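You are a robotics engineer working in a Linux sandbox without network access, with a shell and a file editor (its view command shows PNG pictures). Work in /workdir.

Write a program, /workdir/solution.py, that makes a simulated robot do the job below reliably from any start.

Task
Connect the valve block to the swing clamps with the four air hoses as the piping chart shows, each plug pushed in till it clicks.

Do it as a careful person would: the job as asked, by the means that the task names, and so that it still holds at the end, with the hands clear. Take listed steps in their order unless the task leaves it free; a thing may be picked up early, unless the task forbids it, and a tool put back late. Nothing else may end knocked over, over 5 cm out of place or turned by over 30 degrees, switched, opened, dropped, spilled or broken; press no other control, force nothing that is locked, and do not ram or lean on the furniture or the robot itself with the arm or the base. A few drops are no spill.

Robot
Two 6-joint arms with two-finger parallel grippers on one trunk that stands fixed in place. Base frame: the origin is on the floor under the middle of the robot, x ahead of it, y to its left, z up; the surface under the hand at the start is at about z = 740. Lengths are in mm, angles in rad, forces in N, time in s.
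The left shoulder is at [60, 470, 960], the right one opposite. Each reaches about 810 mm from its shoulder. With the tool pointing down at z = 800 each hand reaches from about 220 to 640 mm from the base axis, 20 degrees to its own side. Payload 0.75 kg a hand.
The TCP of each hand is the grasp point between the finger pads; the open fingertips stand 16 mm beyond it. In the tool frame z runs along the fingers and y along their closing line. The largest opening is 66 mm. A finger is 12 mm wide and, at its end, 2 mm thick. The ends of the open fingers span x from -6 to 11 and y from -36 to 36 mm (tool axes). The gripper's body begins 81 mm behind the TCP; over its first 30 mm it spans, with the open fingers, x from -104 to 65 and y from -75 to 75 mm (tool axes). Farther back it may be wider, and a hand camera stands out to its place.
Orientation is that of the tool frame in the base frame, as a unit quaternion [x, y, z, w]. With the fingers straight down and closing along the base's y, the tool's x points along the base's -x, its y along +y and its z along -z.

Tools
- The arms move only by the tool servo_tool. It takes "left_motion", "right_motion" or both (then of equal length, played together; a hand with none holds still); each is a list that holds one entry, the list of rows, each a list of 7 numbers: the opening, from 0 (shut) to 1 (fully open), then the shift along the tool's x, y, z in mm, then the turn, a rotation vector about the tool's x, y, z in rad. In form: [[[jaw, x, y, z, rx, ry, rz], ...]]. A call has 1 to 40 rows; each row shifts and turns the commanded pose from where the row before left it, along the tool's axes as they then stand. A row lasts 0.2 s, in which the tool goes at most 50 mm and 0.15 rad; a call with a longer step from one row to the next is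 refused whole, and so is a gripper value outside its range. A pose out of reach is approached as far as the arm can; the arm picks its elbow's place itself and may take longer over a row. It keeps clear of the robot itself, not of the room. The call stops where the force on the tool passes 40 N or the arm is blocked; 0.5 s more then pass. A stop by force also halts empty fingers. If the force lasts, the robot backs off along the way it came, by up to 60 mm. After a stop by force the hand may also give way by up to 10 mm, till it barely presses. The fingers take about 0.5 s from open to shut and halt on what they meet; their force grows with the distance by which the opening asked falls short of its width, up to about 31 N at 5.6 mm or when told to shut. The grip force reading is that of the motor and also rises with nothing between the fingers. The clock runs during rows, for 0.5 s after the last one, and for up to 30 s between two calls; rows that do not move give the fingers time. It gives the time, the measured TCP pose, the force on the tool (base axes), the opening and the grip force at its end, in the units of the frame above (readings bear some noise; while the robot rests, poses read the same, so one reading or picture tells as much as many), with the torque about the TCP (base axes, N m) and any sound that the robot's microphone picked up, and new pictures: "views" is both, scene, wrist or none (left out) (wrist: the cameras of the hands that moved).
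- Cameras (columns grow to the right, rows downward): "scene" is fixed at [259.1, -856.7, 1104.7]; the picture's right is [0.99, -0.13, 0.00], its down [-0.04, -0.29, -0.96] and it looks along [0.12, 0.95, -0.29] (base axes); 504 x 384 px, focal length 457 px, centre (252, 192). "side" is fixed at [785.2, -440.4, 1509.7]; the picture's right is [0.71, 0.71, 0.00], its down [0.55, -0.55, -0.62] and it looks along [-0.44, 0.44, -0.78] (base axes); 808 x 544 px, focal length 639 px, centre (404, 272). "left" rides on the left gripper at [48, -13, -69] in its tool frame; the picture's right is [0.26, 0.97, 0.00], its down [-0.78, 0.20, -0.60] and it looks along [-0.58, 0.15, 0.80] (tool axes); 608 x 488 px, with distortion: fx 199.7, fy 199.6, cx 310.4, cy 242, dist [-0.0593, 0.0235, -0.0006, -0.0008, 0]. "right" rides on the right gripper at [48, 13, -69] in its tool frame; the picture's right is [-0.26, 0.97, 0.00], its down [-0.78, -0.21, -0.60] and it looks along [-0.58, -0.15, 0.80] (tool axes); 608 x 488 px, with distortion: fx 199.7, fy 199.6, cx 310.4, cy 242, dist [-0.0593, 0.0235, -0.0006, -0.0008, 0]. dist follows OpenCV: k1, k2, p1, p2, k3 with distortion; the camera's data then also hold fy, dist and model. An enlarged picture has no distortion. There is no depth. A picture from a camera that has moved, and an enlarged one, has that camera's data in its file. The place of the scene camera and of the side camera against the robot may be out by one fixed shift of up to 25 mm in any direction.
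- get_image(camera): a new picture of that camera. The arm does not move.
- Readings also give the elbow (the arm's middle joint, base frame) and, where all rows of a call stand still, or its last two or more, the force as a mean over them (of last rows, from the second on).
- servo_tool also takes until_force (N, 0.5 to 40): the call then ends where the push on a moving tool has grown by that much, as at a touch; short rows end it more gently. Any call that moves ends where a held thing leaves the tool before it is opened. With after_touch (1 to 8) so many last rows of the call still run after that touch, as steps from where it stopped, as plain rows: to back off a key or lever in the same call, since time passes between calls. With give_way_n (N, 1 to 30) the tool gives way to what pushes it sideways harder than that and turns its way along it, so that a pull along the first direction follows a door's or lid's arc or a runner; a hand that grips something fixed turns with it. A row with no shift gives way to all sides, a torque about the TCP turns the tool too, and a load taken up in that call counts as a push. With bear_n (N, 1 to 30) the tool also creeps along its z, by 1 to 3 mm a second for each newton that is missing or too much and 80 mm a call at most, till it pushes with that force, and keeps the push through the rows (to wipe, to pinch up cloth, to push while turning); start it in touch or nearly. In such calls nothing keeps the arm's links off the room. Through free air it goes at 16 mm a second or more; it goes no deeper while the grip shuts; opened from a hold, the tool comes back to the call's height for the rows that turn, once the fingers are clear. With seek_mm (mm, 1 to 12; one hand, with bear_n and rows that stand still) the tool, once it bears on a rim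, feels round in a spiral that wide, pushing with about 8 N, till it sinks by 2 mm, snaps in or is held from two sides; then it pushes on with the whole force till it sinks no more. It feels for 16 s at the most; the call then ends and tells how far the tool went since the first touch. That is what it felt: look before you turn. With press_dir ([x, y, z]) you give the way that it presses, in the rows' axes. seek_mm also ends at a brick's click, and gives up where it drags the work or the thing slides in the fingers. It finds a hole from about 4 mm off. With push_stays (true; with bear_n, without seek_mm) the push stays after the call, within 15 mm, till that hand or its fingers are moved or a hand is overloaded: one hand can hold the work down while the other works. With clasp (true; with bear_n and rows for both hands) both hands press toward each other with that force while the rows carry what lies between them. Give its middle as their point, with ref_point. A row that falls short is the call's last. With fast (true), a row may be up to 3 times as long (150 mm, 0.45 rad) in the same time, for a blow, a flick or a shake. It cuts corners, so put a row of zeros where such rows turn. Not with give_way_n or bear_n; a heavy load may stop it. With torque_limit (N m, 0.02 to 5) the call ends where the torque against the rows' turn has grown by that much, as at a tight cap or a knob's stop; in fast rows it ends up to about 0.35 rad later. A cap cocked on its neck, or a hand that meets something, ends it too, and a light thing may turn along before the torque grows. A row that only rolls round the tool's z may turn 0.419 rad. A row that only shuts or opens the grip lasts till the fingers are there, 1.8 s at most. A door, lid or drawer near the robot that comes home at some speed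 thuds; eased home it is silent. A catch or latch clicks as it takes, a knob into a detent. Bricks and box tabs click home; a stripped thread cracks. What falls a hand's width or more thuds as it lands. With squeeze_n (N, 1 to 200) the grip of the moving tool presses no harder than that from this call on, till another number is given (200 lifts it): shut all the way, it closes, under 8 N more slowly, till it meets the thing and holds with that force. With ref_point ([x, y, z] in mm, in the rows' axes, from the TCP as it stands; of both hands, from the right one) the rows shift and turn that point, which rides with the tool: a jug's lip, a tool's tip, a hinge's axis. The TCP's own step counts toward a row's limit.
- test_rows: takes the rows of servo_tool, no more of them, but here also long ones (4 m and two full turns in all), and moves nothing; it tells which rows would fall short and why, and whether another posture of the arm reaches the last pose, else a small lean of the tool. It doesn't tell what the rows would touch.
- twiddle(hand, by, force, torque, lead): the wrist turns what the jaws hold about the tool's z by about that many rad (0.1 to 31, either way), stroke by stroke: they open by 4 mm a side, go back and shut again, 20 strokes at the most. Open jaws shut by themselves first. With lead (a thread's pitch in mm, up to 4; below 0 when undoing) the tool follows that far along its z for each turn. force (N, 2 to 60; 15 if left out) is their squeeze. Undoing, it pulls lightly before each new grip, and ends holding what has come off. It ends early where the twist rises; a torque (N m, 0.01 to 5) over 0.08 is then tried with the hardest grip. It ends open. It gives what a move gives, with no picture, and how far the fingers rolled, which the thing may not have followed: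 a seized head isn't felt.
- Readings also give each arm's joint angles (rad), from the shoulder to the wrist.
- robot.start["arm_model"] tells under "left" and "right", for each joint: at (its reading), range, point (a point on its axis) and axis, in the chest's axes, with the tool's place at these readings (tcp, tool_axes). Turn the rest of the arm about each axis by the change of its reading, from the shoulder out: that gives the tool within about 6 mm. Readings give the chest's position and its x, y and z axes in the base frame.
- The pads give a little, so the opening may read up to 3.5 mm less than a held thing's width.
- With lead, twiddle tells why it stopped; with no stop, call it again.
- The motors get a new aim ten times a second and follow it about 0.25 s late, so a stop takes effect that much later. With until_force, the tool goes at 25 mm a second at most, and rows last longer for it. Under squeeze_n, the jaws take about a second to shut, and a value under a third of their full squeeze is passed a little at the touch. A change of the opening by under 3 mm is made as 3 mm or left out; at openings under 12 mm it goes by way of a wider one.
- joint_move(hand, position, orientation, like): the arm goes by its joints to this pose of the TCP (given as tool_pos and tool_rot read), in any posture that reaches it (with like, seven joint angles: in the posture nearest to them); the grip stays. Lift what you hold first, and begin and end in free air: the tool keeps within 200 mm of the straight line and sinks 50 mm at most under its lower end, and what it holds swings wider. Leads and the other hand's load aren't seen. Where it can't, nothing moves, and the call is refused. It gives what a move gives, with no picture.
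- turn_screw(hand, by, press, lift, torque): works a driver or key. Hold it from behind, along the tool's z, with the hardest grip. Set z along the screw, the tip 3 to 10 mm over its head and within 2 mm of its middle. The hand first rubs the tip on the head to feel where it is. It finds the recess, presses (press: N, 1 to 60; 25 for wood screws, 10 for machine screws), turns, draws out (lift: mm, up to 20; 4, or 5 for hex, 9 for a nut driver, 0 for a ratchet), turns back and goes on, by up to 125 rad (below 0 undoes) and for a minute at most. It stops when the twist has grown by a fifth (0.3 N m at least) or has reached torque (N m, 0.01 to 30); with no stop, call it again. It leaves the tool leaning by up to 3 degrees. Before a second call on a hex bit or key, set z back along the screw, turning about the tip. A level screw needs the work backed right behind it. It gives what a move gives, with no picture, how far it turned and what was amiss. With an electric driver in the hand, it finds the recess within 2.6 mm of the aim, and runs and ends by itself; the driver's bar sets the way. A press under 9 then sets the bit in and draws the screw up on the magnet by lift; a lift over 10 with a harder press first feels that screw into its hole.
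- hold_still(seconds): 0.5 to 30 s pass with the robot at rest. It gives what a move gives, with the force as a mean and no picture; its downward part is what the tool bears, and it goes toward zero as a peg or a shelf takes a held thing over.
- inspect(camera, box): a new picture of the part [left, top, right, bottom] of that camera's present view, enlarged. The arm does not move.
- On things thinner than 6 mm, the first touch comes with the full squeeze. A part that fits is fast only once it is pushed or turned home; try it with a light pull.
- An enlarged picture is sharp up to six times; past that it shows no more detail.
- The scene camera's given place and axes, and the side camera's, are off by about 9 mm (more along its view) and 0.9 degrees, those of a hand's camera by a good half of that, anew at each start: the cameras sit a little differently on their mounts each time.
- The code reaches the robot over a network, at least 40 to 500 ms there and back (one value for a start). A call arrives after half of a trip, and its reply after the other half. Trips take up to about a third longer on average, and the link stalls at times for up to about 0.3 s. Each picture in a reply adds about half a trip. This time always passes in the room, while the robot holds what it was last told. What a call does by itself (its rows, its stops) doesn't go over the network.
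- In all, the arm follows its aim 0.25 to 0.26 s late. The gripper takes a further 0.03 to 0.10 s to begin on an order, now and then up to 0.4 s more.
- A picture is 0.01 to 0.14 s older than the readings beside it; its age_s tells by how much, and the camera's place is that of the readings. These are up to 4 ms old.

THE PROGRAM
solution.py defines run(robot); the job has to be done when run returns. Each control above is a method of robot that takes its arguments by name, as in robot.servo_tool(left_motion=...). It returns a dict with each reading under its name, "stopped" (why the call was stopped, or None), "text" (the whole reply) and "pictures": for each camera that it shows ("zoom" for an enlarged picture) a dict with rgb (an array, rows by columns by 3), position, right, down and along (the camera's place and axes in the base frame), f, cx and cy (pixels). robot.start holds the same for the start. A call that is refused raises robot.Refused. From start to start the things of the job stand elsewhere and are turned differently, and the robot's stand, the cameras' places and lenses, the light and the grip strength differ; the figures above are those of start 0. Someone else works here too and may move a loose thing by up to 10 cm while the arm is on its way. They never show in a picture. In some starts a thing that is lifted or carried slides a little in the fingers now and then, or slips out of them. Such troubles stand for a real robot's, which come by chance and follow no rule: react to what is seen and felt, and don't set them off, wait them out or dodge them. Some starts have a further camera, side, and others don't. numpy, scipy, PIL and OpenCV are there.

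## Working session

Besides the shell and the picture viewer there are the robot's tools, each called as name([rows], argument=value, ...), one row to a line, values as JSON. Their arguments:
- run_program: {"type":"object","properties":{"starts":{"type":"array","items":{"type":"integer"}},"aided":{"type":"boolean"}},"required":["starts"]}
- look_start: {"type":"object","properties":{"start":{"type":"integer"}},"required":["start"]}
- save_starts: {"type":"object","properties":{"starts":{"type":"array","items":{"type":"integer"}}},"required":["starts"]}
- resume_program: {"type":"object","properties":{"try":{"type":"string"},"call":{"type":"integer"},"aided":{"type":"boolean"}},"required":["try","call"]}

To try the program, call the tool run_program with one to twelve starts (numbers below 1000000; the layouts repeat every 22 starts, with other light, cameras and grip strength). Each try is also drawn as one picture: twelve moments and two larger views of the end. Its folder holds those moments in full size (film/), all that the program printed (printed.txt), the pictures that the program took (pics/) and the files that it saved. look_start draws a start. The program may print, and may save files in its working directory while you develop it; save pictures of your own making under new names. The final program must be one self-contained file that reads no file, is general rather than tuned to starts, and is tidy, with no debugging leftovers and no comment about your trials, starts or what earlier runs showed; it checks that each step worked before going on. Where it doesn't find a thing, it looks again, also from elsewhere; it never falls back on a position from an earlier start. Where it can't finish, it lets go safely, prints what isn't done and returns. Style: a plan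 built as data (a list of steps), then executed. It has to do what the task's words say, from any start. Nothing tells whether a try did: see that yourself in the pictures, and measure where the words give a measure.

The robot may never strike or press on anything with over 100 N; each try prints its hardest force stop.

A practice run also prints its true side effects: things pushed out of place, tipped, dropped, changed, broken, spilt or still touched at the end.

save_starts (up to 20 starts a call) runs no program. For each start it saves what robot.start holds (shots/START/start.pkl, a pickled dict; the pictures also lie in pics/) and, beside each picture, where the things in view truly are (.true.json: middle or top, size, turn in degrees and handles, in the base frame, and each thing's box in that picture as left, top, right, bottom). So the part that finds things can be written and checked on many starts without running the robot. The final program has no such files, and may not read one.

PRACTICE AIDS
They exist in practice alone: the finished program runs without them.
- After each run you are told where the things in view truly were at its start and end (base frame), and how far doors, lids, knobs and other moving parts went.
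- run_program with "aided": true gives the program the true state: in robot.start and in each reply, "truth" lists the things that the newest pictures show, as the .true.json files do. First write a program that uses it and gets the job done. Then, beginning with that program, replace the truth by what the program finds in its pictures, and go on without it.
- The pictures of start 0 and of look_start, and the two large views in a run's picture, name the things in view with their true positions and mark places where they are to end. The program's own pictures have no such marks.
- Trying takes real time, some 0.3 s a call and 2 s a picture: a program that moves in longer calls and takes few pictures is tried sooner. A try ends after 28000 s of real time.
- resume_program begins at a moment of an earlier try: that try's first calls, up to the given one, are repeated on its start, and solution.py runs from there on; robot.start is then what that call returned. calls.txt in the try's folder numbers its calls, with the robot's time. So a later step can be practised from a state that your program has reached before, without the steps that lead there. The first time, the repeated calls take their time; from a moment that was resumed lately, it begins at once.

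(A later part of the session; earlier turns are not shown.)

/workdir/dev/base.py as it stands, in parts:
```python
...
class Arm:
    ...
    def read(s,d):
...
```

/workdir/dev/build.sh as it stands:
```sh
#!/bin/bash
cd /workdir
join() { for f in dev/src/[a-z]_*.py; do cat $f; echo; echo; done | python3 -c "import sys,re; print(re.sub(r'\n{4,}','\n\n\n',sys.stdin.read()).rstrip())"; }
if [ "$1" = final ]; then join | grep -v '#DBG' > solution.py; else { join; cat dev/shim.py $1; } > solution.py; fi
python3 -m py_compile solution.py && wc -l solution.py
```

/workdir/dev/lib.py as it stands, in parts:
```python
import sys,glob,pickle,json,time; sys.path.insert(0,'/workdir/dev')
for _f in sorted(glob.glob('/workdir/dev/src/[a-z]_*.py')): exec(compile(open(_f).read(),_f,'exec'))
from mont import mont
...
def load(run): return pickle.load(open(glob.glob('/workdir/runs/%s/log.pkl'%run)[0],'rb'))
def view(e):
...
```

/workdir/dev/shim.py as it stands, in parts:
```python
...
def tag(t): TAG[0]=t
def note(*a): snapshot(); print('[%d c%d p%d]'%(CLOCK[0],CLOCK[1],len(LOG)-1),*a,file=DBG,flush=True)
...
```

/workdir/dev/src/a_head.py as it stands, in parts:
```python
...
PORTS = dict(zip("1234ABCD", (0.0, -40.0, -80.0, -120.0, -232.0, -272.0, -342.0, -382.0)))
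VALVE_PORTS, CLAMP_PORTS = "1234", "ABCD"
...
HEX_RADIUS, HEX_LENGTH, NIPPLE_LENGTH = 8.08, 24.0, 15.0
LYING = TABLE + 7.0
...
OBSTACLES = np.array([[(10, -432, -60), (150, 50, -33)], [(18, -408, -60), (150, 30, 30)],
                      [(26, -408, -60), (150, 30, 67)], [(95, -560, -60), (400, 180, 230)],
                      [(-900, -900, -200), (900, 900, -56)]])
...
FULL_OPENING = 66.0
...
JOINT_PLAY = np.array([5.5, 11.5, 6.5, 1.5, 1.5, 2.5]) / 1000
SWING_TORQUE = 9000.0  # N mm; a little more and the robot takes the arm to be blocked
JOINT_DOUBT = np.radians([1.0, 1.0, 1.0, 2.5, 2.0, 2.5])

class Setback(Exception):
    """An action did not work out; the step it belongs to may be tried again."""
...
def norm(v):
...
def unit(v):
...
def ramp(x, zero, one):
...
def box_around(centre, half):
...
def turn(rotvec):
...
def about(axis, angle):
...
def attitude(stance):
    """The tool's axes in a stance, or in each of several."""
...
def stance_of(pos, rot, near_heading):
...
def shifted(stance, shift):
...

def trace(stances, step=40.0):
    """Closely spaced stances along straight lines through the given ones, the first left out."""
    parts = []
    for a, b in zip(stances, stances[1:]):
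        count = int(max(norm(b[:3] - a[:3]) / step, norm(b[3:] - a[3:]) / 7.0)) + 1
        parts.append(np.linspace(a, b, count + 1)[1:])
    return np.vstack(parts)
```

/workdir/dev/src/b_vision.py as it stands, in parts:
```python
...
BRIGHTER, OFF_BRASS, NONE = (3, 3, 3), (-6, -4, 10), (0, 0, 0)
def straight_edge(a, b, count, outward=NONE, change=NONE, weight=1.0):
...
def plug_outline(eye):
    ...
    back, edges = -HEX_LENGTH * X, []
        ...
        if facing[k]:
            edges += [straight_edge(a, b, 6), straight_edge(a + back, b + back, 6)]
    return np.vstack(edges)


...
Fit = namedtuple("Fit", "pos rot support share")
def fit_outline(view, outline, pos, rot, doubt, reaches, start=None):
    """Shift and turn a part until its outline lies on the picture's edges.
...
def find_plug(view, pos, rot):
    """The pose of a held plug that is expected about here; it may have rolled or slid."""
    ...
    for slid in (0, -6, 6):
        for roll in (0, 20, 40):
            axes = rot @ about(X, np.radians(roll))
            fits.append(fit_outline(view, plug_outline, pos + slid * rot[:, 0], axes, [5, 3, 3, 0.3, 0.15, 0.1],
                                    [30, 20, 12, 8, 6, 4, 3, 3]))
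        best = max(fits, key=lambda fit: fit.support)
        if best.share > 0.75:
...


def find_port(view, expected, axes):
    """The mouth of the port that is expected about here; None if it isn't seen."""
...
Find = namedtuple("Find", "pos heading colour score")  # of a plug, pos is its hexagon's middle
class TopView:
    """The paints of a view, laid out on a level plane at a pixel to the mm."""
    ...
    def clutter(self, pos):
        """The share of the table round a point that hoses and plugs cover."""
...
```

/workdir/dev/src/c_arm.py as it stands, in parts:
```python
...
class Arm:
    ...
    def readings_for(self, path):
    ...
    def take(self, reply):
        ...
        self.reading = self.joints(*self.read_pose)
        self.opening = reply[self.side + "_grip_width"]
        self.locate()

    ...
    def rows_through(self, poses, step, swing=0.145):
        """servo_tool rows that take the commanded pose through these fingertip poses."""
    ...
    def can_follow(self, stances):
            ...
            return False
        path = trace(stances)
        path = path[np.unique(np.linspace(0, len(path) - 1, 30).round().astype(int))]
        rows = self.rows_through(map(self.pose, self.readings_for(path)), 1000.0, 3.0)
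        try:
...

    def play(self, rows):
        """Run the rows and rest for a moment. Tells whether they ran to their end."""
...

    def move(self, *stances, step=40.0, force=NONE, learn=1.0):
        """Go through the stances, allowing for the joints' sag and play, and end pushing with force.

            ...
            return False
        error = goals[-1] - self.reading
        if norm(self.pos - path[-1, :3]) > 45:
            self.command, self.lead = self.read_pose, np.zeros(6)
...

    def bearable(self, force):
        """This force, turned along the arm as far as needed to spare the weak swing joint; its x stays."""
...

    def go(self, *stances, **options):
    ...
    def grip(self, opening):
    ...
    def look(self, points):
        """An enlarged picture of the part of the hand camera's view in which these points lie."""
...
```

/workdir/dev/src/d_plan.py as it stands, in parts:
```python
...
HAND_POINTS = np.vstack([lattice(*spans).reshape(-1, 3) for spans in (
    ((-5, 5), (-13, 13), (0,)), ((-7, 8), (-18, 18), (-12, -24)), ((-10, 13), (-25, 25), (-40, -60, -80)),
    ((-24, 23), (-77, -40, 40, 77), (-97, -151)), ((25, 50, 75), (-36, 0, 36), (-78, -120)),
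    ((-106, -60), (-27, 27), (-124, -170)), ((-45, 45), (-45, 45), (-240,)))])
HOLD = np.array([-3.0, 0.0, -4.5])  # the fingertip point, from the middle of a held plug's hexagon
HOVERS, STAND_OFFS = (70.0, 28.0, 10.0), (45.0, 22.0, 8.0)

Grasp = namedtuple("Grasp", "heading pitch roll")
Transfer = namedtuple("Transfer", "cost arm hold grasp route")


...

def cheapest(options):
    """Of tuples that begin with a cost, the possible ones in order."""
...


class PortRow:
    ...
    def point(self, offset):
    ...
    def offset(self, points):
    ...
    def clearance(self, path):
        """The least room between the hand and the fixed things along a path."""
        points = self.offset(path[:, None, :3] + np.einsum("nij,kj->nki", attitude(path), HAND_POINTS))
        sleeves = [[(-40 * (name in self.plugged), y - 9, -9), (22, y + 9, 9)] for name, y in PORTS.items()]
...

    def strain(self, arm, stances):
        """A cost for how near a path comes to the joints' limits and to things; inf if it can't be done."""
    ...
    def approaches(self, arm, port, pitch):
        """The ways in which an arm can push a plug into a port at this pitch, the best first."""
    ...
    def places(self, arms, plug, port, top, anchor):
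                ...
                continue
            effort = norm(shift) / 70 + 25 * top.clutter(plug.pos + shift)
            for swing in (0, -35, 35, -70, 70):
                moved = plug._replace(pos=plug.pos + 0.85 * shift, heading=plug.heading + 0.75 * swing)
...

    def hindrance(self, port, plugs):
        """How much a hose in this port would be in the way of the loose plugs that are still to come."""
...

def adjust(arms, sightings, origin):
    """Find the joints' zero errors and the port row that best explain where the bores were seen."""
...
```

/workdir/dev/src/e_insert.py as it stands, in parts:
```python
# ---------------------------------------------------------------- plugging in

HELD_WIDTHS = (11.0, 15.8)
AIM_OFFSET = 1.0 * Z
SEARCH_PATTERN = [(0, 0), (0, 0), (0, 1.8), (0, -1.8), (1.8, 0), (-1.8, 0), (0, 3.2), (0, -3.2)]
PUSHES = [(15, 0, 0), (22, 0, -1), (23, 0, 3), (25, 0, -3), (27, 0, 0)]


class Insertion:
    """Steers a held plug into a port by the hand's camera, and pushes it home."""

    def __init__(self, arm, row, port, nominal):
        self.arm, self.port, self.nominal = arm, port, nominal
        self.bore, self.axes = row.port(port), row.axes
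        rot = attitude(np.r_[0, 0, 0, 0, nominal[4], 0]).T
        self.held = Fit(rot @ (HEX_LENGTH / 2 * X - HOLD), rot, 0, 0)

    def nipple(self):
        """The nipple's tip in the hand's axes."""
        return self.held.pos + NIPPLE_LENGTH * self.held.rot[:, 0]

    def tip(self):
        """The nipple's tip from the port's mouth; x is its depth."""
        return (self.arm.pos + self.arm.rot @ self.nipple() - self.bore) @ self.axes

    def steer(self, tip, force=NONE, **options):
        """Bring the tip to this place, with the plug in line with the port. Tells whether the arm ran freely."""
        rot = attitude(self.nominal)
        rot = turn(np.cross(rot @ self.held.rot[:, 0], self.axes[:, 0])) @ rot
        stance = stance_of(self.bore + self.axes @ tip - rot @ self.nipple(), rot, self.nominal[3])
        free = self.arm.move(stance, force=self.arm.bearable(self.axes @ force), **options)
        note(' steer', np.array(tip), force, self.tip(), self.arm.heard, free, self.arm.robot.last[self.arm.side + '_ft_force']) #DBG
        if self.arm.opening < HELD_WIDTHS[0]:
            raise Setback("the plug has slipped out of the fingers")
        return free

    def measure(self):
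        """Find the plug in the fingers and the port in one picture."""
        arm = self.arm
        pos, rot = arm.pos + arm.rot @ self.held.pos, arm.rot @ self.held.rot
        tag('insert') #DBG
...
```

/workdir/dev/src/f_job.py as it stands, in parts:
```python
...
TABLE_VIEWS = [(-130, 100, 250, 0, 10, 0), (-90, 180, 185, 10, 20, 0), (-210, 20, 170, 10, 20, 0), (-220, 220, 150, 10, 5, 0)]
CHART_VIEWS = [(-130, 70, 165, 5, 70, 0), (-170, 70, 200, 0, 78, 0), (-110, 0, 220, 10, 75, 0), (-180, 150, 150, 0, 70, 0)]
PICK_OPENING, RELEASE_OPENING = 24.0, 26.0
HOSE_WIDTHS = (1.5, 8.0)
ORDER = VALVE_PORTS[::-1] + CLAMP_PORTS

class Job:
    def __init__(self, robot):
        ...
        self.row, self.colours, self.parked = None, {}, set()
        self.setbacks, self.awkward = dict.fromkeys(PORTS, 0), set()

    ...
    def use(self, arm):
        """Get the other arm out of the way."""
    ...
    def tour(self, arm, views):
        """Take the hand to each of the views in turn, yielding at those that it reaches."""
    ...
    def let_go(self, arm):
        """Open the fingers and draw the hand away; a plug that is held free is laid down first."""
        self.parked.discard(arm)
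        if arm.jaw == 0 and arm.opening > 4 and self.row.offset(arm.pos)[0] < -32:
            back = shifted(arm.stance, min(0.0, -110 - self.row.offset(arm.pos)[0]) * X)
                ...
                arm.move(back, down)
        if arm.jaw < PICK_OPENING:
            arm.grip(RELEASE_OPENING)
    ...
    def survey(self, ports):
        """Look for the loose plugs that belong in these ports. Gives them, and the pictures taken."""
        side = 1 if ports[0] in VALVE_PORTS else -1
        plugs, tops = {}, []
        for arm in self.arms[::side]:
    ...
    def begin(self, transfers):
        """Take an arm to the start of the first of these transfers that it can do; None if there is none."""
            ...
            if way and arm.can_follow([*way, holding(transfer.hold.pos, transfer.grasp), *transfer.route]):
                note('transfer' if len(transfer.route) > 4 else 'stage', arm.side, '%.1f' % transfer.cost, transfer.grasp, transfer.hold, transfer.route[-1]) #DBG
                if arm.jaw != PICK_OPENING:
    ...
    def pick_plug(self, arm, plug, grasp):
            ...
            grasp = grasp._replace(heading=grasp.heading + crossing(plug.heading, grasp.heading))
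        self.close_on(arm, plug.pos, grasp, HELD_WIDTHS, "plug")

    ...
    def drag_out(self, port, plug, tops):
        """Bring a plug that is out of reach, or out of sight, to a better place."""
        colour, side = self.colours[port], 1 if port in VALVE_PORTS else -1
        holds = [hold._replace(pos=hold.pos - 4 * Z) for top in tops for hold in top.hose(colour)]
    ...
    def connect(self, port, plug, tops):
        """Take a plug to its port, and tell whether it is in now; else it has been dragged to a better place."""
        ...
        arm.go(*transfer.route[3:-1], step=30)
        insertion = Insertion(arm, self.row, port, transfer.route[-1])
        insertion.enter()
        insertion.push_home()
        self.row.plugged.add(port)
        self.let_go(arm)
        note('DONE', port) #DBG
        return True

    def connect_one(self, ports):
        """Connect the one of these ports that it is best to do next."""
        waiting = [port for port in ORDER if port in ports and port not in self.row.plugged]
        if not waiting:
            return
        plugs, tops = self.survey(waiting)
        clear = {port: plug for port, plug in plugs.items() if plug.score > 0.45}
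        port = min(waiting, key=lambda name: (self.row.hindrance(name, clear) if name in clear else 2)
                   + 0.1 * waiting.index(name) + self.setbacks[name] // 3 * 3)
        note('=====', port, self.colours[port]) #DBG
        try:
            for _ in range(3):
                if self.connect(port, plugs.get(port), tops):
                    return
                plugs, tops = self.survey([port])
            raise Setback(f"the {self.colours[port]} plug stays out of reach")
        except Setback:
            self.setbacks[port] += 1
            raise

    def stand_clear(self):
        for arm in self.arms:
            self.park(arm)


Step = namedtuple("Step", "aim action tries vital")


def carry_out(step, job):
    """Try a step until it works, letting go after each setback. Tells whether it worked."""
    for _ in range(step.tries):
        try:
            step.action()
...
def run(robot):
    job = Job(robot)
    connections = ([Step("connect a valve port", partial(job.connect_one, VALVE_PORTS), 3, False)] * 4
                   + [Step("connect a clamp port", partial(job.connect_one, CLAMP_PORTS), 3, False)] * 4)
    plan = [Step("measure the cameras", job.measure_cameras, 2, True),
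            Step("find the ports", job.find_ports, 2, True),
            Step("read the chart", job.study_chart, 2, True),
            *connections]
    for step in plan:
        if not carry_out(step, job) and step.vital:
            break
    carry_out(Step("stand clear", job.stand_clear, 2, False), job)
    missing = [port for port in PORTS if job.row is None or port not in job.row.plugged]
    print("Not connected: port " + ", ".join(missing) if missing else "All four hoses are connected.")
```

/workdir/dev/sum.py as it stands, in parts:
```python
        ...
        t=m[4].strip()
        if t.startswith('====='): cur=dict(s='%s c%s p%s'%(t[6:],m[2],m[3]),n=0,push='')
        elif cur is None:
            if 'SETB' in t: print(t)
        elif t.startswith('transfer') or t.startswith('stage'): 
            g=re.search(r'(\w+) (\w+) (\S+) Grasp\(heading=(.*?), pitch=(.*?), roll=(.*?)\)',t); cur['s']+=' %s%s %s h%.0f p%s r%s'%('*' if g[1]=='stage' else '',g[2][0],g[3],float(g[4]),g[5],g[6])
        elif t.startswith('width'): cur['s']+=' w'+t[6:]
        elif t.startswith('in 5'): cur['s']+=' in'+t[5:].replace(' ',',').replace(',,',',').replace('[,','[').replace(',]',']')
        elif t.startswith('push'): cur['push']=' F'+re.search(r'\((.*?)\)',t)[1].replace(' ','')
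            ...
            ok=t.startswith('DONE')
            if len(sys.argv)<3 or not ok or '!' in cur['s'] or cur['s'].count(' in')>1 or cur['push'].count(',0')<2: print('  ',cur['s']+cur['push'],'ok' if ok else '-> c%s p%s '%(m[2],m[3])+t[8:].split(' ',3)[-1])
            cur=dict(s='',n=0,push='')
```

resume_program(try="026_start6", call=311)

```text
start 6: the program ran to its end; ended at 495 s after 84 calls; force stops 0; side effects: air blue hose b is still touched; picture: runs/030_start6/film.png
truly, at the start (base frame, mm): red air hose middle [494.0, -205.0, 743.0]; red hose plug middle [472.0, 39.0, 747.0], turned 59.0 degrees; red hose plug middle [516.0, -450.0, 747.0], turned 39.0 degrees; blue air hose middle [286.0, -87.0, 743.0]; blue hose plug middle [296.0, 157.0, 747.0], turned 22.0 degrees; blue hose plug middle [280.0, -333.0, 747.0], turned 47.0 degrees; yellow air hose middle [413.0, 28.0, 743.0]; yellow hose plug middle [432.0, 273.0, 747.0], turned 44.0 degrees; yellow hose plug middle [399.0, -217.0, 747.0], turned 130.0 degrees; green air hose middle [347.0, -151.0, 743.0]; green hose plug middle [347.0, 94.0, 747.0], turned 152.0 degrees; green hose plug middle [349.0, -397.0, 747.0], turned 154.0 degrees
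truly, at the end (base frame, mm): red air hose middle [376.0, -60.0, 763.0]; red hose plug middle [485.0, 85.0, 785.0], turned -139.0 degrees; red hose plug middle [485.0, -190.0, 785.0], turned 88.0 degrees; blue air hose middle [353.0, -54.0, 764.0]; blue hose plug middle [485.0, 45.0, 785.0], turned -93.0 degrees; blue hose plug middle [467.0, -147.0, 781.0], turned -64.0 degrees; yellow air hose middle [340.0, -73.0, 752.0]; yellow hose plug middle [485.0, 5.0, 785.0], turned 83.0 degrees; yellow hose plug middle [416.0, -237.0, 747.0], turned -138.0 degrees; green air hose middle [339.0, -163.0, 755.0]; green hose plug middle [485.0, -35.0, 785.0], turned -91.0 degrees; green hose plug middle [343.0, -388.0, 747.0], turned -159.0 degrees; piping chart middle [769.0, -116.0, 873.0], turned -90.0 degrees
(0, 0, 0, 0) 0.8 tip [ 0.8  3.3 -1. ] cam [-14.3   3.4  -0.8] [-0.2 -0.4] F [-22.5, -6.5, 2.7] 
    out [-3.3  2.5 -3.6]
(-4, 0, 0, 0) 0.8 tip [ 0.9  2.6 -1.7] cam [-14.2   2.7  -1.5] [ 0.  -0.5] F [-21.3, 0.1, 2.5] 
    out [-4.6 -0.4 -6.3]
(4, 0, 0, 0) 3.7 tip [8.4 0.5 1.5] cam [-6.9  0.6  0.5] [-0.1 -1.9] F [-11.3, -3.2, -4.0] 
    out [ 8.  -0.1  1.7]
(0, -4, 0, 0) 2.1 tip [9.3 0.7 0.6] cam [-6.1  0.8  0.4] [-0.2 -0.1] F [-14.7, -2.7, 1.7] 
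    out [ 7.7 -0.1  0.4]
(0, 4, 0, 0) 1.1 tip [ 1.3  3.  -0.2] cam [-14.2   3.2  -0.6] [-0.6 -1.7] F [-23.0, -6.9, -0.3] 
    out [-4.   1.6 -2.9]
(0, 0, 2, 0) 5.3 tip [8.8 0.7 1.8] cam [-6.9  0.6  0.9] [ 2.  -2.5] F [-17.6, -2.1, -2.6] 
    out [ 7.4 -0.2  1.7]
(0, 0, -2, 0) 1.4 tip [ 1.5  0.5 -0.8] cam [-14.2   1.2  -1.6] [-2.5 -3.1] F [-16.3, -1.4, 2.9] 
    out [-3.2  0.5 -4.1]
(0, 0, 0, 2) 1.5 tip [ 1.7  1.  -1.3] cam [-14.1   1.1  -1.5] [-0.6 -4.7] F [-15.3, -0.2, 2.8] 
    out [-2.2  1.  -3.3]
(0, 0, 0, -2) 1.7 tip [ 1.6  2.7 -0.6] cam [-14.1   2.8  -1.7] [-0.3 -0.4] F [-21.5, -5.8, 1.2] 
    out [-2.6  1.1 -3.1]
(0, 0, 0, 0) 3.5 tip [8.9 0.6 2.2] cam [-7.   0.9  0.8] [ 0.1 -3.3] F [-17.2, -2.1, -3.0] 
    out [ 8.6 -0.2  2.4]
(-2, 0, 2, 0) 2.1 tip [ 2.1  0.7 -1.1] cam [-13.9   0.3  -2.4] [ 1.6 -3.9] F [-16.6, 2.6, 2.9] 
    out [-4.6 -0.7 -4.3]
(0, -2, 0, -3) 2.0 tip [2.1 1.6 0. ] cam [-13.8   1.7  -2. ] [-0.3 -0.7] F [-22.2, -4.8, 1.5] 
    out [-2.6  2.  -1.5]
```

```bash
cd /workdir && grep -n "JOINT_PLAY =\|JOINT_STIFFNESS =\|AIM_OFFSET =\|^PUSHES" runs/025_start4/solution.py; grep -n -A14 "def push_home" runs/025_start4/solution.py; python3 - <<'E'
import re,glob,numpy as np
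num=lambda s:[float(x) for x in re.findall(r'-?\d+\.?\d*',s)]
for run in ('025','026'):
  R={'l':[],'r':[]}
  for d in sorted(glob.glob('/workdir/runs/%s*'%run)):
    for l in open(d+'/dbg.txt'):
        if '] transfer' in l: side=l.split('transfer ')[1][0]
        if ' in 5' in l: t5=num(l.split('in 5')[1])[:3]
        if '(15, 0, 0) [' in l: R[side].append(t5+num(l.split('(15, 0, 0)')[1])[:6])
  for s in R: print(run,s,len(R[s]),np.round(np.mean(R[s],0),1),np.round(np.std(R[s],0),1))
E
```

```text
39:JOINT_STIFFNESS = np.array([70.0, 190.0, 170.0, 80.0, 80.0, 10.0]) * 1000
40:JOINT_PLAY = np.array([6.0, 12.0, 7.0, 2.0, 2.5, 3.0]) / 1000
703:AIM_OFFSET = 1.0 * Z
704:PUSHES = [(11, 0, 0), (15, 0, 0), (18, 0, 0), (20, 0, 0), (21, 0, -3), (21, 0, 3), (22, 3, 0), (22, -3, 0),
025 l 21 [  6.7   0.5   0.6   9.8   0.4   0.8 -21.8   8.3   0.8] [1.5 0.5 0.5 0.5 0.7 0.6 2.7 3.2 1.1]
025 r 21 [  6.3  -0.1   0.6   9.9  -0.1   1.  -20.4  -3.1   0.3] [1.2 0.4 0.6 0.5 0.5 0.6 2.5 1.9 2. ]
026 l 25 [  6.3   0.5   0.5   9.3   0.7   0.6 -18.7   5.    0.1] [1.3 0.4 0.5 0.4 0.5 0.4 3.4 3.6 1.1]
026 r 31 [  6.2   0.3   0.7   9.3   0.4   1.1 -18.2  -2.6  -0.6] [1.3 0.4 0.8 0.6 0.5 0.6 3.  2.  1.3]
```

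```bash
cd /workdir && cat > dev/x2.py <<'E'
def EXPERIMENT(job):
    arm=job.arms[1]; job.use(arm); arm.go(np.array([400,-100,900,-40,20,0.]))
    for o in [(0,30,0),(0,45,0),(0,15,0),(-80,20,0)]:
        out=[]
        for y in (-100,-300):
          for x in (330,300,270,240):
            lo,hi=735,927; why=''
            for _ in range(5):
                z=(lo+hi)/2
                path=trace([arm.stance,np.r_[420,y,z,o],np.r_[x,y,z,o]],200)
                rows=arm.rows_through(map(arm.pose,arm.readings_for(path)),1000.,3.)
                t=arm.robot.test_rows(**{arm.side+'_motion':[rows]})['text']
                if 'every row is in reach' in t: hi=z
                else: lo=z; why=t
            P=np.r_[x,y,hi]+HAND_POINTS@attitude(np.r_[0,0,0,o]).T; P=P[P[:,0]<165]
            out.append((x,y,round(hi),len(P) and round(P[:,2].min()),why and ('R' if 'robot' in why else 'J')))
        print(o,out)
E
dev/build.sh dev/x2.py
```

```text
1283 solution.py
```

run_program(starts=[1])

```text
start 1: the program ran to its end; ended at 48 s after 163 calls; force stops 0; side effects: none; picture: runs/031_start1/film.png
truly, at the start (base frame, mm): red air hose middle [330.0, -16.0, 744.0]; red hose plug middle [331.0, 229.0, 747.0], turned 1.0 degrees; red hose plug middle [332.0, -261.0, 747.0], turned -89.0 degrees; blue air hose middle [346.0, -188.0, 744.0]; blue hose plug middle [405.0, 49.0, 747.0], turned -103.0 degrees; blue hose plug middle [289.0, -427.0, 747.0], turned -4.0 degrees; yellow air hose middle [357.0, -91.0, 746.0]; yellow hose plug middle [363.0, 148.0, 747.0], turned -105.0 degrees; yellow hose plug middle [400.0, -329.0, 747.0], turned 74.0 degrees; green air hose middle [403.0, 2.0, 743.0]; green hose plug middle [392.0, 248.0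, 747.0], turned 131.0 degrees; green hose plug middle [434.0, -241.0, 747.0], turned 146.0 degrees; piping chart middle [710.0, 53.0, 873.0], turned -102.0 degrees
truly, at the end (base frame, mm): red air hose middle [330.0, -16.0, 744.0]; red hose plug middle [331.0, 229.0, 747.0], turned 1.0 degrees; red hose plug middle [332.0, -261.0, 747.0], turned -89.0 degrees; blue air hose middle [346.0, -188.0, 744.0]; blue hose plug middle [405.0, 49.0, 747.0], turned -103.0 degrees; blue hose plug middle [289.0, -427.0, 747.0], turned -4.0 degrees; yellow air hose middle [357.0, -91.0, 746.0]; yellow hose plug middle [363.0, 148.0, 747.0], turned -105.0 degrees; yellow hose plug middle [400.0, -329.0, 747.0], turned 74.0 degrees; green air hose middle [403.0, 2.0, 743.0]; green hose plug middle [392.0, 248.0, 747.0], turned 131.0 degrees; green hose plug middle [434.0, -241.0, 747.0], turned 146.0 degrees; piping chart middle [710.0, 53.0, 873.0], turned -102.0 degrees
(0, 30, 0) [(330, -100, 783, 877, 'R'), (300, -100, 789, 843, 'R'), (270, -100, 789, 843, 'R'), (240, -100, 789, 843, 'R'), (330, -300, 783, 877, 'R'), (300, -300, 795, 849, 'R'), (270, -300, 795, 849, 'R'), (240, -300, 795, 849, 'R')]
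(0, 45, 0) [(330, -100, 825, 870, 'R'), (300, -100, 831, 844, 'R'), (270, -100, 831, 844, 'R'), (240, -100, 831, 844, 'R'), (330, -300, 831, 876, 'R'), (300, -300, 831, 844, 'R'), (270, -300, 837, 850, 'R'), (240, -300, 837, 850, 'R')]
(0, 15, 0) [(330, -100, 741, 0, ''), (300, -100, 753, 890, 'R'), (270, -100, 753, 845, 'R'), (240, -100, 753, 845, 'R'), (330, -300, 741, 0, ''), (300, -300, 759, 896, 'R'), (270, -300, 759, 851, 'R'), (240, -300, 759, 851, 'R')]
(-80, 20, 0) [(330, -100, 741, 0, ''), (300, -100, 741, 0, ''), (270, -100, 741, 0, ''), (240, -100, 759, 842, 'R'), (330, -300, 741, 0, ''), (300, -300, 741, 0, ''), (270, -300, 741, 0, ''), (240, -300, 759, 842, 'R')]
```

```bash
cd /workdir && cat > dev/ed.py <<'E'
A,B,C,D,I,F=['/workdir/dev/src/'+n+'.py' for n in ('a_head','b_vision','c_arm','d_plan','e_insert','f_job')]
def sub(f,a,b):
    s=open(f).read(); assert s.count(a)==1,(f,a,s.count(a)); open(f,'w').write(s.replace(a,b))
def between(f,a,b,new):
    s=open(f).read(); assert s.count(a)==1,(f,a,s.count(a)); i=s.index(a); j=s.index(b,i+1) if b else len(s); open(f,'w').write(s[:i]+new+s[j:])
E
cat > dev/t16.py <<'E'
# refit all logged insert pictures, tracking from the nominal hold
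exec(open('/workdir/dev/lib.py').read())
out=[]
for d in sorted(glob.glob('runs/%s*'%sys.argv[1])):
    L=load(d.split('/')[-1]); held=None
    for i,e in enumerate(L):
        if e['tag']!='insert': held=None; continue
        hp,hr=e['hand']; first=held is None
        if first:
            pitch=round(stance_of(hp,hr,0)[4]/5)*5; rot=attitude(np.r_[0,0,0,0,pitch,0]).T; held=(rot@(12*X-HOLD),rot)
        f=find_plug(view(e),hp+hr@held[0],hr@held[1]); new=((f.pos-hp)@hr,hr.T@f.rot)
        tip=lambda h:h[0]+15*h[1][:,0]
        out.append((d[-6:],i,first,norm(tip(new)-tip(held)),f.share)); held=new
J=np.array([o[3] for o in out if not o[2]]); S=np.array([o[4] for o in out])
print(len(out),'jump',np.percentile(J,[50,90,99,100]),'share',np.percentile(S,[0,1,10,50]))
print([(o[0],o[1],round(o[3],1),round(o[4],2)) for o in out if (not o[2] and o[3]>1.5) or o[4]<0.6])
E
python3 dev/t16.py 026; python3 - <<'E'
exec(open('/workdir/dev/ed.py').read())
sub(B,"edges += [straight_edge(a, b, 6), straight_edge(a + back, b + back, 6)]","edges += [straight_edge(a, b, 8, X, OFF_BRASS), straight_edge(a + back, b + back, 6, weight=0.7)]")
sub(B,'''        for roll in (0, 20, 40):
            axes = rot @ about(X, np.radians(roll))
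            fits.append(fit_outline(view, plug_outline, pos + slid * rot[:, 0], axes, [5, 3, 3, 0.3, 0.15, 0.1],
                                    [30, 20, 12, 8, 6, 4, 3, 3]))
''','''        for roll, widest in ((0, 3), (0, 0), (20, 0), (40, 0)):
            fits.append(fit_outline(view, plug_outline, pos + slid * rot[:, 0], rot @ about(X, np.radians(roll)),
                                    [5, 3, 3, 0.3, 0.15, 0.1], [30, 20, 12, 8, 6, 4, 3, 3][widest:]))
''')
E
python3 dev/t16.py 026
```

```text
227 jump [0.14 0.39 3.42 5.86] share [0.56 0.65 0.76 0.89]
[('start1', 22, np.float64(2.7), np.float64(0.71)), ('start4', 62, np.float64(5.9), np.float64(0.56)), ('start4', 63, np.float64(5.2), np.float64(0.84))]
227 jump [0.15 0.48 1.73 2.67] share [0.59 0.63 0.77 0.92]
[('start1', 23, np.float64(1.7), np.float64(0.67)), ('start3', 30, np.float64(1.8), np.float64(0.75)), ('start3', 127, np.float64(0.6), np.float64(0.59)), ('start4', 63, np.float64(2.7), np.float64(0.87))]
```

```bash
cd /workdir && python3 - <<'E'
exec(open('/workdir/dev/ed.py').read())
sub(A,"SWING_TORQUE = 9000.0","SWING_TORQUE = 8200.0")
sub(A,"JOINT_DOUBT =","STAND = np.array([176.0, np.inf, 852.0])  # the robot's own stand reaches up to this corner\nJOINT_DOUBT =")
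# arm
between(C,"        path = trace(stances)\n        path = path[np.unique","        rows = self.rows_through(map","        path = trace(stances, 150.0, 20.0)[:40]\n")
sub(A,"def trace(stances, step=40.0):","def trace(stances, step=40.0, swing=7.0):")
sub(A,"norm(b[3:] - a[3:]) / 7.0","norm(b[3:] - a[3:]) / swing")
sub(C,"""        self.opening = reply[self.side + "_grip_width"]
""","""        self.opening, self.force = reply[self.side + "_grip_width"], np.array(reply[self.side + "_ft_force"])
""")
between(C,"    def play(self, rows):","    def move(",'''    def start_afresh(self):
        """Take it that the robot now holds the pose that the hand has got to."""
        self.command, self.lead, self.load = self.read_pose, np.zeros(6), np.zeros(6)

    def play(self, rows):
        """Run the rows and rest for a moment. Tells whether they ran to their end."""
        rows, self.heard = rows + [[self.jaw / FULL_OPENING] + [0.0] * 6], ""
        for first in range(0, len(rows), 40):
            try:
                reply = self.robot.servo_tool(**{self.side + "_motion": [rows[first:first + 40]]})
            except self.robot.Refused:
                reply = None
            else:
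                self.take(reply)
                self.heard += str(reply.get("heard") or "")
            if reply is None or reply["stopped"]:
                self.start_afresh()
                return False
        return True

''')
between(C,"        error = goals[-1] - self.reading\n","    def bearable(",'''        gave_up = norm(force) > 12 and -self.force @ unit(force) < 0.4 * norm(force)
        if gave_up or norm(self.pos - path[-1, :3]) > 25:
            note('   !! afresh', gave_up, self.stance - path[-1]) #DBG
            self.start_afresh()
            return False
        self.lead += learn * moved * np.clip(goals[-1] - self.reading, -0.03, 0.03)
        return True

''')
# plan
sub(D,"((-106, -60), (-27, 27), (-124, -170))","((-106, -60), (-27, 27), (-124, -147, -170))")
sub(D,'''HOVERS, STAND_OFFS = (70.0, 28.0, 10.0), (45.0, 22.0, 8.0)
''','''HOVERS, STAND_OFFS = (70.0, 28.0, 10.0), (45.0, 22.0, 8.0)
HALF_IN = 9.5  # how deep a nipple goes before the latch resists
BOOT = 15.0  # how far behind the usual hold the fingers close on the hose's boot
HOSE_CURVE = np.array([(-20, 0), (-45, 0), (-70, 0), (-100, 10), (-130, 40), (-150, 85), (-155, 140)])  # from a port, y inward
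''')
between(D,"        points = self.offset(path[:, None, :3]","    def strain(",'''        points = path[:, None, :3] + np.einsum("nij,kj->nki", attitude(path), HAND_POINTS)
        sleeves = [[(-40 * (name in self.plugged), y - 9, -9), (22, y + 9, 9)] for name, y in PORTS.items()]
        low, high = np.moveaxis(np.vstack([OBSTACLES, sleeves])[:, :, None, None], 1, 0)
        offsets = self.offset(points)
        return min(np.maximum(low - offsets, offsets - high).max(-1).min(), (points - STAND).max(-1).min())

    def cover(self, port, pos):
        """How likely a hose in this port is to lie over a point."""
        curve = HOSE_CURVE * [1, -side_of(port)] + [0, PORTS[port]]
        return ramp(norm(curve - self.offset(pos)[:2]).min(), 55, 28)

''')
sub(D,'''def cheapest(options):''','''def side_of(port):
    """1 for the valve block's ports on the left, -1 for the clamps' on the right."""
    return 1 if port in VALVE_PORTS else -1


def cheapest(options):''')
sub(D,'''            effort = norm(shift) / 70 + 25 * top.clutter(plug.pos + shift)
''','''            effort = (norm(shift) / 70 + 25 * top.clutter(plug.pos + shift)
                      + 6 * max(self.cover(name, plug.pos + shift) for name in PORTS if name != port))
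''')
between(D,"    def hindrance(","def adjust(",'''    def pressings(self, arms, port):
        """The ways in which an arm can get behind a plug that sits in a port, the best first."""
        boot = Find(self.port(port, NIPPLE_LENGTH - HALF_IN + HEX_LENGTH / 2 + BOOT), self.heading, None, 1.0)
        return cheapest(Transfer(cost, arm, boot, Grasp(*approach[-1][3:]), approach[-1:])
                        for arm, pitch in itertools.product(arms, (30, 25))
                        for cost, approach in self.approaches(arm, port, pitch)[:2])

    def hindrance(self, port, plugs):
        """How much a hose in this port would be in the way of the loose plugs that are still to come."""
        covered = sum(self.cover(port, plug.pos) for name, plug in plugs.items() if name != port)
        return covered - 0.3 * ramp(self.offset(plugs[port].pos)[0], -70, -10)


''')
open(I,'w').write('''# ---------------------------------------------------------------- plugging in

PLUG_WIDTHS, BOOT_WIDTHS, HOSE_WIDTHS = (11.0, 15.8), (7.5, 11.0), (1.5, 7.5)
AIM_OFFSET = 1.0 * Z
SEARCH_PATTERN = [(0, 0), (0, 0), (0, 1.8), (0, -1.8), (1.8, 0), (-1.8, 0), (0, 3.2), (0, -3.2)]
FIRM_PUSHES = [(13, 0, -1), (18, 0, -2), (20, 0, -2), (21, 0, -2), (22, 0, -3), (22, 0, -1)]
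HARD_PUSHES = [(10, 0, 0), (18, 0, -2), (22, 0, -2), (25, 0, -2), (27, -3, -2), (27, 3, -2), (28, 0, 1), (29, 0, -5),
               (31, 0, -2), (33, 0, -2)]


class Insertion:
    """Steers a plug into a port by the hand's camera, and pushes it home."""

    def __init__(self, arm, row, port, nominal, behind=0.0):
        self.arm, self.port, self.nominal = arm, port, nominal
        self.bore, self.axes = row.port(port), row.axes
        rot = attitude(np.r_[0, 0, 0, 0, nominal[4], 0]).T
        self.held = Fit(rot @ ((HEX_LENGTH / 2 + behind) * X - HOLD), rot, 0, 0)

    def nipple(self):
        """The nipple's tip in the hand's axes."""
        return self.held.pos + NIPPLE_LENGTH * self.held.rot[:, 0]

    def tip(self):
        """The nipple's tip from the port's mouth; x is its depth."""
        return (self.arm.pos + self.arm.rot @ self.nipple() - self.bore) @ self.axes

    def steer(self, tip, force=NONE, **options):
        """Bring the tip to this place, with the plug in line with the port. Tells whether the arm ran freely."""
        rot = attitude(self.nominal)
        rot = turn(np.cross(rot @ self.held.rot[:, 0], self.axes[:, 0])) @ rot
        stance = stance_of(self.bore + self.axes @ tip - rot @ self.nipple(), rot, self.nominal[3])
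        free = self.arm.move(stance, force=self.arm.bearable(self.axes @ force), **options)
        note(' steer', np.array(tip), force, self.tip(), self.arm.heard, free, self.arm.force) #DBG
        if self.arm.opening < BOOT_WIDTHS[0]:
            raise Setback("the plug has slipped out of the fingers")
        return free

    def see_plug(self):
        """Find the plug in the fingers. Gives the picture, which shows the port too."""
        arm = self.arm
        pos, rot = arm.pos + arm.rot @ self.held.pos, arm.rot @ self.held.rot
        tag('insert') #DBG
        view = arm.look(np.vstack([box_around(pos - 10 * rot[:, 0], 17), box_around(self.bore, 14)]))
        plug = find_plug(view, pos, rot)
        if plug.share < 0.4:
            raise Setback("the plug sits askew in the fingers")
        self.held = plug._replace(pos=(plug.pos - arm.pos) @ arm.rot, rot=arm.rot.T @ plug.rot)
        held = self.held; note('held', held.pos, 'pitch %.1f yaw %.1f' % (np.degrees(np.arctan2(held.rot[2, 0], held.rot[0, 0])), np.degrees(held.rot[1, 0])), 'share %.2f' % held.share, 'w', arm.opening, self.tip()) #DBG
        return view

    def measure(self):
        port = find_port(self.see_plug(), self.bore - AIM_OFFSET, self.axes)
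        note('bore', port and port.pos, port and port.pos + AIM_OFFSET - self.bore, port and 'share %.2f' % port.share) #DBG
        if port:
            self.bore = port.pos + AIM_OFFSET

    def enter(self):
        """Home in on the bore and feel the nipple into it."""
        self.measure()
        for gap in STAND_OFFS[1:]:
            self.steer(-gap * X, step=gap / 2)
            self.measure()
        for miss in SEARCH_PATTERN:
            self.steer(-6 * X, step=3, learn=0.5)
            self.measure()
            for depth in (-3.5, -1):
                self.steer([depth, *miss], step=2, learn=0.3)
            for depth, force in ((2.5, 3), (5, 7)):
                self.steer([depth, *miss], force * X, step=2, learn=0)
            note('in 5', self.tip()) #DBG
            if self.tip()[0] > 3:
                return
            self.steer([-4, *self.tip()[1:]], step=4, learn=0)
        self.give_up(f"the plug does not find its way into port {self.port}")

    def give_up(self, why):
        self.steer([-5, *self.tip()[1:]], step=4, learn=0)
        self.steer(-20 * X, step=6, learn=0)
        raise Setback(why)

    def push(self, forces, slipping=np.inf):
        """Push ever harder, and tell whether the plug clicked. Past the depth given the fingers are slipping."""
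        for force in forces:
            free = self.steer(self.tip() + X, force, step=8, learn=0)
            note('push', force) #DBG
            clicked = "snap" in self.arm.heard or "click" in self.arm.heard
            if clicked or not free or self.tip()[0] > slipping:
                break
        self.steer(self.tip(), 2 * X, step=8, learn=0)
        return clicked

    def try_with_pull(self):
        depth = self.tip()[0]
        self.steer(self.tip() - 2 * X, -6 * X, step=5, learn=0)
        fast = depth > HALF_IN and depth - self.tip()[0] < 3
        self.steer(self.tip(), step=5, learn=0)
        tag('seated'); self.arm.look(box_around(self.bore - 10 * X, 20)) #DBG
        if not fast:
            self.give_up(f"the plug does not click home in port {self.port}")

    def push_by_hexagon(self):
        """Tells whether the plug is home; else it sits half in the port and takes more force than the grip gives."""
        if self.push(FIRM_PUSHES, HALF_IN + 3.5):
            self.try_with_pull()
            return True
        self.see_plug()
        if self.tip()[0] < HALF_IN - 3.5:
            self.give_up(f"the plug is stuck at the mouth of port {self.port}")
        return False

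    def push_from_behind(self):
        """Close the fingers behind the hexagon of a plug that sits in the port, where they can't slip, and push."""
        shoulder = self.axes[:, 0] * (HALF_IN - NIPPLE_LENGTH) - AIM_OFFSET
        for above in (28, 12, 0):
            self.steer((HALF_IN - 2) * X + above * about(X, np.radians(self.nominal[5])) @ Z, step=8, learn=0.7)
            tag('behind') #DBG
            plug = find_plug(self.arm.look(box_around(self.bore - 18 * X, 26)), self.bore + shoulder, self.axes)
            note('behind', plug.pos - shoulder - self.bore, 'share %.2f' % plug.share) #DBG
            if plug.share < 0.5:
                raise Setback(f"no plug sits in port {self.port}")
            self.bore = plug.pos - shoulder
        self.steer((HALF_IN - 2) * X, step=3, learn=0.5)
        self.arm.grip(0.0)
        note('width', self.arm.opening) #DBG
        self.push(HARD_PUSHES)
        self.try_with_pull()
''')
sub(F,"HOSE_WIDTHS = (1.5, 8.0)\n","")
sub(F,"HELD_WIDTHS","PLUG_WIDTHS")
sub(F,"self.setbacks, self.awkward = dict.fromkeys(PORTS, 0), set()","self.setbacks, self.awkward, self.started, self.cleared = dict.fromkeys(PORTS, 0), set(), set(), set()")
between(F,"        if arm.jaw == 0 and arm.opening > 4 and","        if arm.jaw < PICK_OPENING:",'''        depth = self.row.offset(arm.pos)[0]
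        if arm.jaw == 0 and arm.opening > HOSE_WIDTHS[0] and depth < -42:
            for limit in (-110, -90, -70):
                back = shifted(arm.stance, min(0.0, limit - depth) * X)
                down = np.r_[back[:2], LYING + 2, back[3:]]
                if self.row.strain(arm, [back, down]) < np.inf:
                    arm.move(back, down, step=20, learn=0)
                    break
''')
sub(F,"        side = 1 if ports[0] in VALVE_PORTS else -1\n        plugs, tops = {}, []","        side, plugs, tops = side_of(ports[0]), {}, []")
sub(F,"self.colours[port], 1 if port in VALVE_PORTS else -1","self.colours[port], side_of(port)")
sub(F,"note('transfer' if len(transfer.route) > 4 else 'stage',","note({1: 'press', 4: 'stage'}.get(len(transfer.route), 'transfer'),")
between(F,"        insertion = Insertion(arm, self.row, port, transfer.route[-1])","    def stand_clear(",'''        insertion = Insertion(arm, self.row, port, transfer.route[-1])
        self.started.add(port)
        insertion.enter()
        home = insertion.push_by_hexagon()
        self.let_go(arm)
        if not home:
            self.press_home(port)
        self.note_done(port)
        return True

    def press_home(self, port):
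        """Finish a plug that sits in its port but hasn't clicked."""
        transfer = self.begin(self.row.pressings(self.arms, port))
        if not transfer:
            raise Setback(f"port {port} can't be reached")
        Insertion(transfer.arm, self.row, port, transfer.route[-1], BOOT).push_from_behind()
        self.let_go(transfer.arm)

    def note_done(self, port):
        self.started.discard(port)
        self.row.plugged.add(port)
        note('DONE', port) #DBG

    def choose(self, waiting, plugs, tops):
        """The port to connect next. A plug that its hose would cover is dragged out of the way first."""
        clear = {port: plug for port, plug in plugs.items() if plug.score > 0.45}
        port = min(waiting, key=lambda name: (self.row.hindrance(name, clear) if name in clear else 2)
                   + 0.1 * waiting.index(name) + self.setbacks[name] // 3 * 3)
        for name, plug in clear.items():
            if name != port and name not in self.cleared and self.row.cover(port, plug.pos) > 0.6:
                note('===== clear', name, 'for', port) #DBG
                self.cleared.add(name)
                self.drag_out(name, plug, tops)
                return None
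        return port

    def connect_one(self, ports):
        """Connect the one of these ports that it is best to do next."""
        waiting, port = [port for port in ORDER if port in ports and port not in self.row.plugged], None
        for name in sorted(self.started.intersection(waiting)):
            self.started.discard(name)
            if self.colour_in(name, PLUG_VIEWS[:2]):
                note('===== started', name) #DBG
                self.started.add(name)
                self.press_home(name)
                return self.note_done(name)
        while waiting and not port:
            plugs, tops = self.survey(waiting)
            port = self.choose(waiting, plugs, tops)
        if not port:
            return
        note('=====', port, self.colours[port]) #DBG
        try:
            for _ in range(3):
                if self.connect(port, plugs.get(port), tops):
                    return
                plugs, tops = self.survey([port])
            raise Setback(f"the {self.colours[port]} plug stays out of reach")
        except Setback:
            self.setbacks[port] += 1
            raise

    def colour_in(self, port, views):
        return self.see_plugged(side_of(port), [port], views).get(port)

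    def see_plugged(self, side, ports, views):
        """The colours of the plugs that are seen sitting in these ports, all on one side."""
        arm, seen = self.arms[side < 0], {}
        if arm.jaw < FULL_OPENING:
            arm.grip(FULL_OPENING)
        for middle in self.tour(arm, views):
            tag('plugged') #DBG
            middle = middle - 20 * X
            plugs = TopView(arm.look(box_around(middle, [45, 100, 0])), middle, (45, 100)).plugs(1)
            note('plugged', [(self.row.offset(p.pos)[:2], round(p.heading), p.colour, round(p.score, 2)) for p in plugs]) #DBG
            for port, plug in itertools.product(ports, plugs):
                if norm(plug.pos - self.row.port(port, HEX_LENGTH / 2 + 2)) < 12 and abs(plug.heading) < 25:
                    seen.setdefault(port, plug.colour)
            if len(seen) == len(ports):
                break
        return seen

    def check(self, ports):
        """See that each port holds the plug that the chart names. One that doesn't is to be done again."""
        done = [port for port in ports if port in self.row.plugged]
        seen = self.see_plugged(side_of(ports[0]), done, PLUG_VIEWS)
        for port in done:
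            if seen.get(port) != self.colours[port]:
                print(f"port {port} does not show its {self.colours[port]} plug")
                self.row.plugged.discard(port)
                self.started.add(port)

''')
sub(F,"CHART_VIEWS =","PLUG_VIEWS = [(-110, 30, 110, 0, 30, 0), (-70, 60, 120, 30, 15, 0), (-140, -10, 130, 20, 35, -10)]\nCHART_VIEWS =")
between(F,"    connections = ([Step(","    for step in plan:",'''    plan = [Step("measure the cameras", job.measure_cameras, 2, True),
            Step("find the ports", job.find_ports, 2, True),
            Step("read the chart", job.study_chart, 2, True),
            *[Step("connect a valve port", partial(job.connect_one, VALVE_PORTS), 3, False)] * 4,
            *[Step("connect a clamp port", partial(job.connect_one, CLAMP_PORTS), 3, False)] * 4,
            Step("check the clamps", partial(job.check, CLAMP_PORTS), 2, False),
            *[Step("make good a clamp port", partial(job.connect_one, CLAMP_PORTS), 3, False)] * 3,
            Step("check the valve block", partial(job.check, VALVE_PORTS), 2, False),
            *[Step("make good a valve port", partial(job.connect_one, VALVE_PORTS), 3, False)] * 3]
''')
sub('/workdir/dev/sum.py',"t.startswith('stage')","t.startswith('stage') or t.startswith('press')")
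sub('/workdir/dev/sum.py',"'*' if g[1]=='stage' else ''","{'stage':'*','press':'PRESS '}.get(g[1],'')")
sub('/workdir/dev/sum.py',"cur['s']+=' w'+t[6:]","cur['s']+=' w'+t[6:10].strip()+('/%s'%re.findall(r'-?\\d+\\.?\\d*',t)[3] if '[' in t else '')")
sub('/workdir/dev/sum.py',"if t.startswith('====='): cur=dict(s='%s c%s p%s'%(t[6:],m[2],m[3]),n=0,push='')","if t.startswith('====='): cur=dict(s=(cur['s']+' | ' if cur and cur['s'] else '')+'%s c%s p%s'%(t[6:],m[2],m[3]),n=0,push='')")
sub('/workdir/dev/sum.py',"cur['s']+=' in'+t[5:].replace(' ',',').replace(',,',',').replace('[,','[').replace(',]',']')","cur['s']+=' in'+re.findall(r'-?\\d+\\.?\\d*',t)[1]")
sub('/workdir/dev/sum.py',"or cur['push'].count(',0')<2","or '*' in cur['s'] or 'PRESS' in cur['s']")
E
dev/build.sh; python3 dev/t13.py | cut -c1-250
```

```text
1400 solution.py
025_start1 Find(pos=array([ 439.83, -269.74,  747.  ]), heading=np.int64(-92), colour='green', score=np.float32(0.7180814)) 12 [0.1  0.06 0.19 0.5 ]
  places [(np.float64(1.8), array([-109.08,  -39.73]), 0), (np.float64(2.1), array([-109.18,  -79.73]), 0), (np.float64(2.3), array([-148.98,    0.36]), 0)]
  drags []
025_start2 Find(pos=array([314.05,  10.03, 747.  ]), heading=np.int64(104), colour='green', score=np.float32(0.8713959)) 2 [0.13 0.01 0.26 0.1 ]
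  places [(np.float64(7.1), array([ -9.97, 120.  ]), 0), (np.float64(7.3), array([ -9.97, 120.  ]), -35), (np.float64(7.4), array([-9.98, 80.  ]), -35)]
  drags [(np.float64(8.8), 'left', True, array([314.05,  10.03, 747.  ]), (np.int64(104), 0, 0), array([304.81, 127.12, 745.5 , 104.  ,   0.  ,   0.  ])), (np.float64(9.7), 'right', True, array([314.05,  10.03, 747.  ]), (np.int64(-256), 40, 0), arra
025_start3 Find(pos=array([475.21,  29.85, 747.  ]), heading=np.int64(108), colour='green', score=np.float32(0.91979825)) 13 [0.09 0.06 0.26 0.4 ]
  places [(np.float64(9.0), array([-86.28, 160.94]), -35), (np.float64(9.7), array([-46.28, 160.51]), -35), (np.float64(9.8), array([-46.71, 120.51]), -70)]
  drags [(np.float64(13.4), 'left', True, array([475.21,  29.85, 747.  ]), (np.int64(288), 40, 0), array([389.8 , 193.66, 745.5 , 253.  ,  40.  ,   0.  ])), (np.float64(22.5), 'left', False, array([484.21,   4.85, 743.  ]), (np.int64(-37), 40, 14), a
025_start4 Find(pos=array([ 495.55, -354.58,  747.  ]), heading=np.int64(-96), colour='green', score=np.float32(0.9755177)) 13 [0.09 0.09 0.15 0.55]
  places [(np.float64(1.9), array([-113.89,    0.49]), 0), (np.float64(1.9), array([-73.89,   0.32]), 35), (np.float64(2.0), array([-74.06, -39.68]), 35)]
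  drags [(np.float64(5.4), 'right', True, array([ 495.55, -354.58,  747.  ]), (np.int64(-276), 40, 0), array([ 381.35, -357.07,  745.5 , -276.  ,   40.  ,    0.  ])), (np.float64(10.6), 'right', True, array([ 495.55, -354.58,  747.  ]), (np.int64(-27
025_start5 Find(pos=array([ 533.96, -264.11,  747.  ]), heading=np.int64(-20), colour='yellow', score=np.float32(0.95209956)) 1 [0.08 0.06 0.18 0.01]
  places [(np.float64(1.7), array([-61.77, -79.17]), 0), (np.float64(1.9), array([-101.23,  -38.63]), 0), (np.float64(2.2), array([-101.77,  -78.63]), 0)]
  drags []
025_start1 Find(pos=array([401.83,  50.57, 747.  ]), heading=np.int64(76), colour='blue', score=np.float32(0.634106)) 10 [0.12 0.1  0.29 0.39]
  places [(np.float64(2.5), array([-109.91,  120.27]), 0), (np.float64(2.5), array([-29.81, 160.07]), 0), (np.float64(3.0), array([-109.91,  120.27]), 35)]
  drags [(np.float64(10.9), 'right', False, array([387.83,  -0.43, 743.  ]), (np.int64(-276), 20, 0), array([ 277.61,  116.85,  741.5 , -276.  ,   20.  ,    0.  ])), (np.float64(12.5), 'right', False, array([385.83, -33.43, 743.  ]), (np.int64(-270),
```

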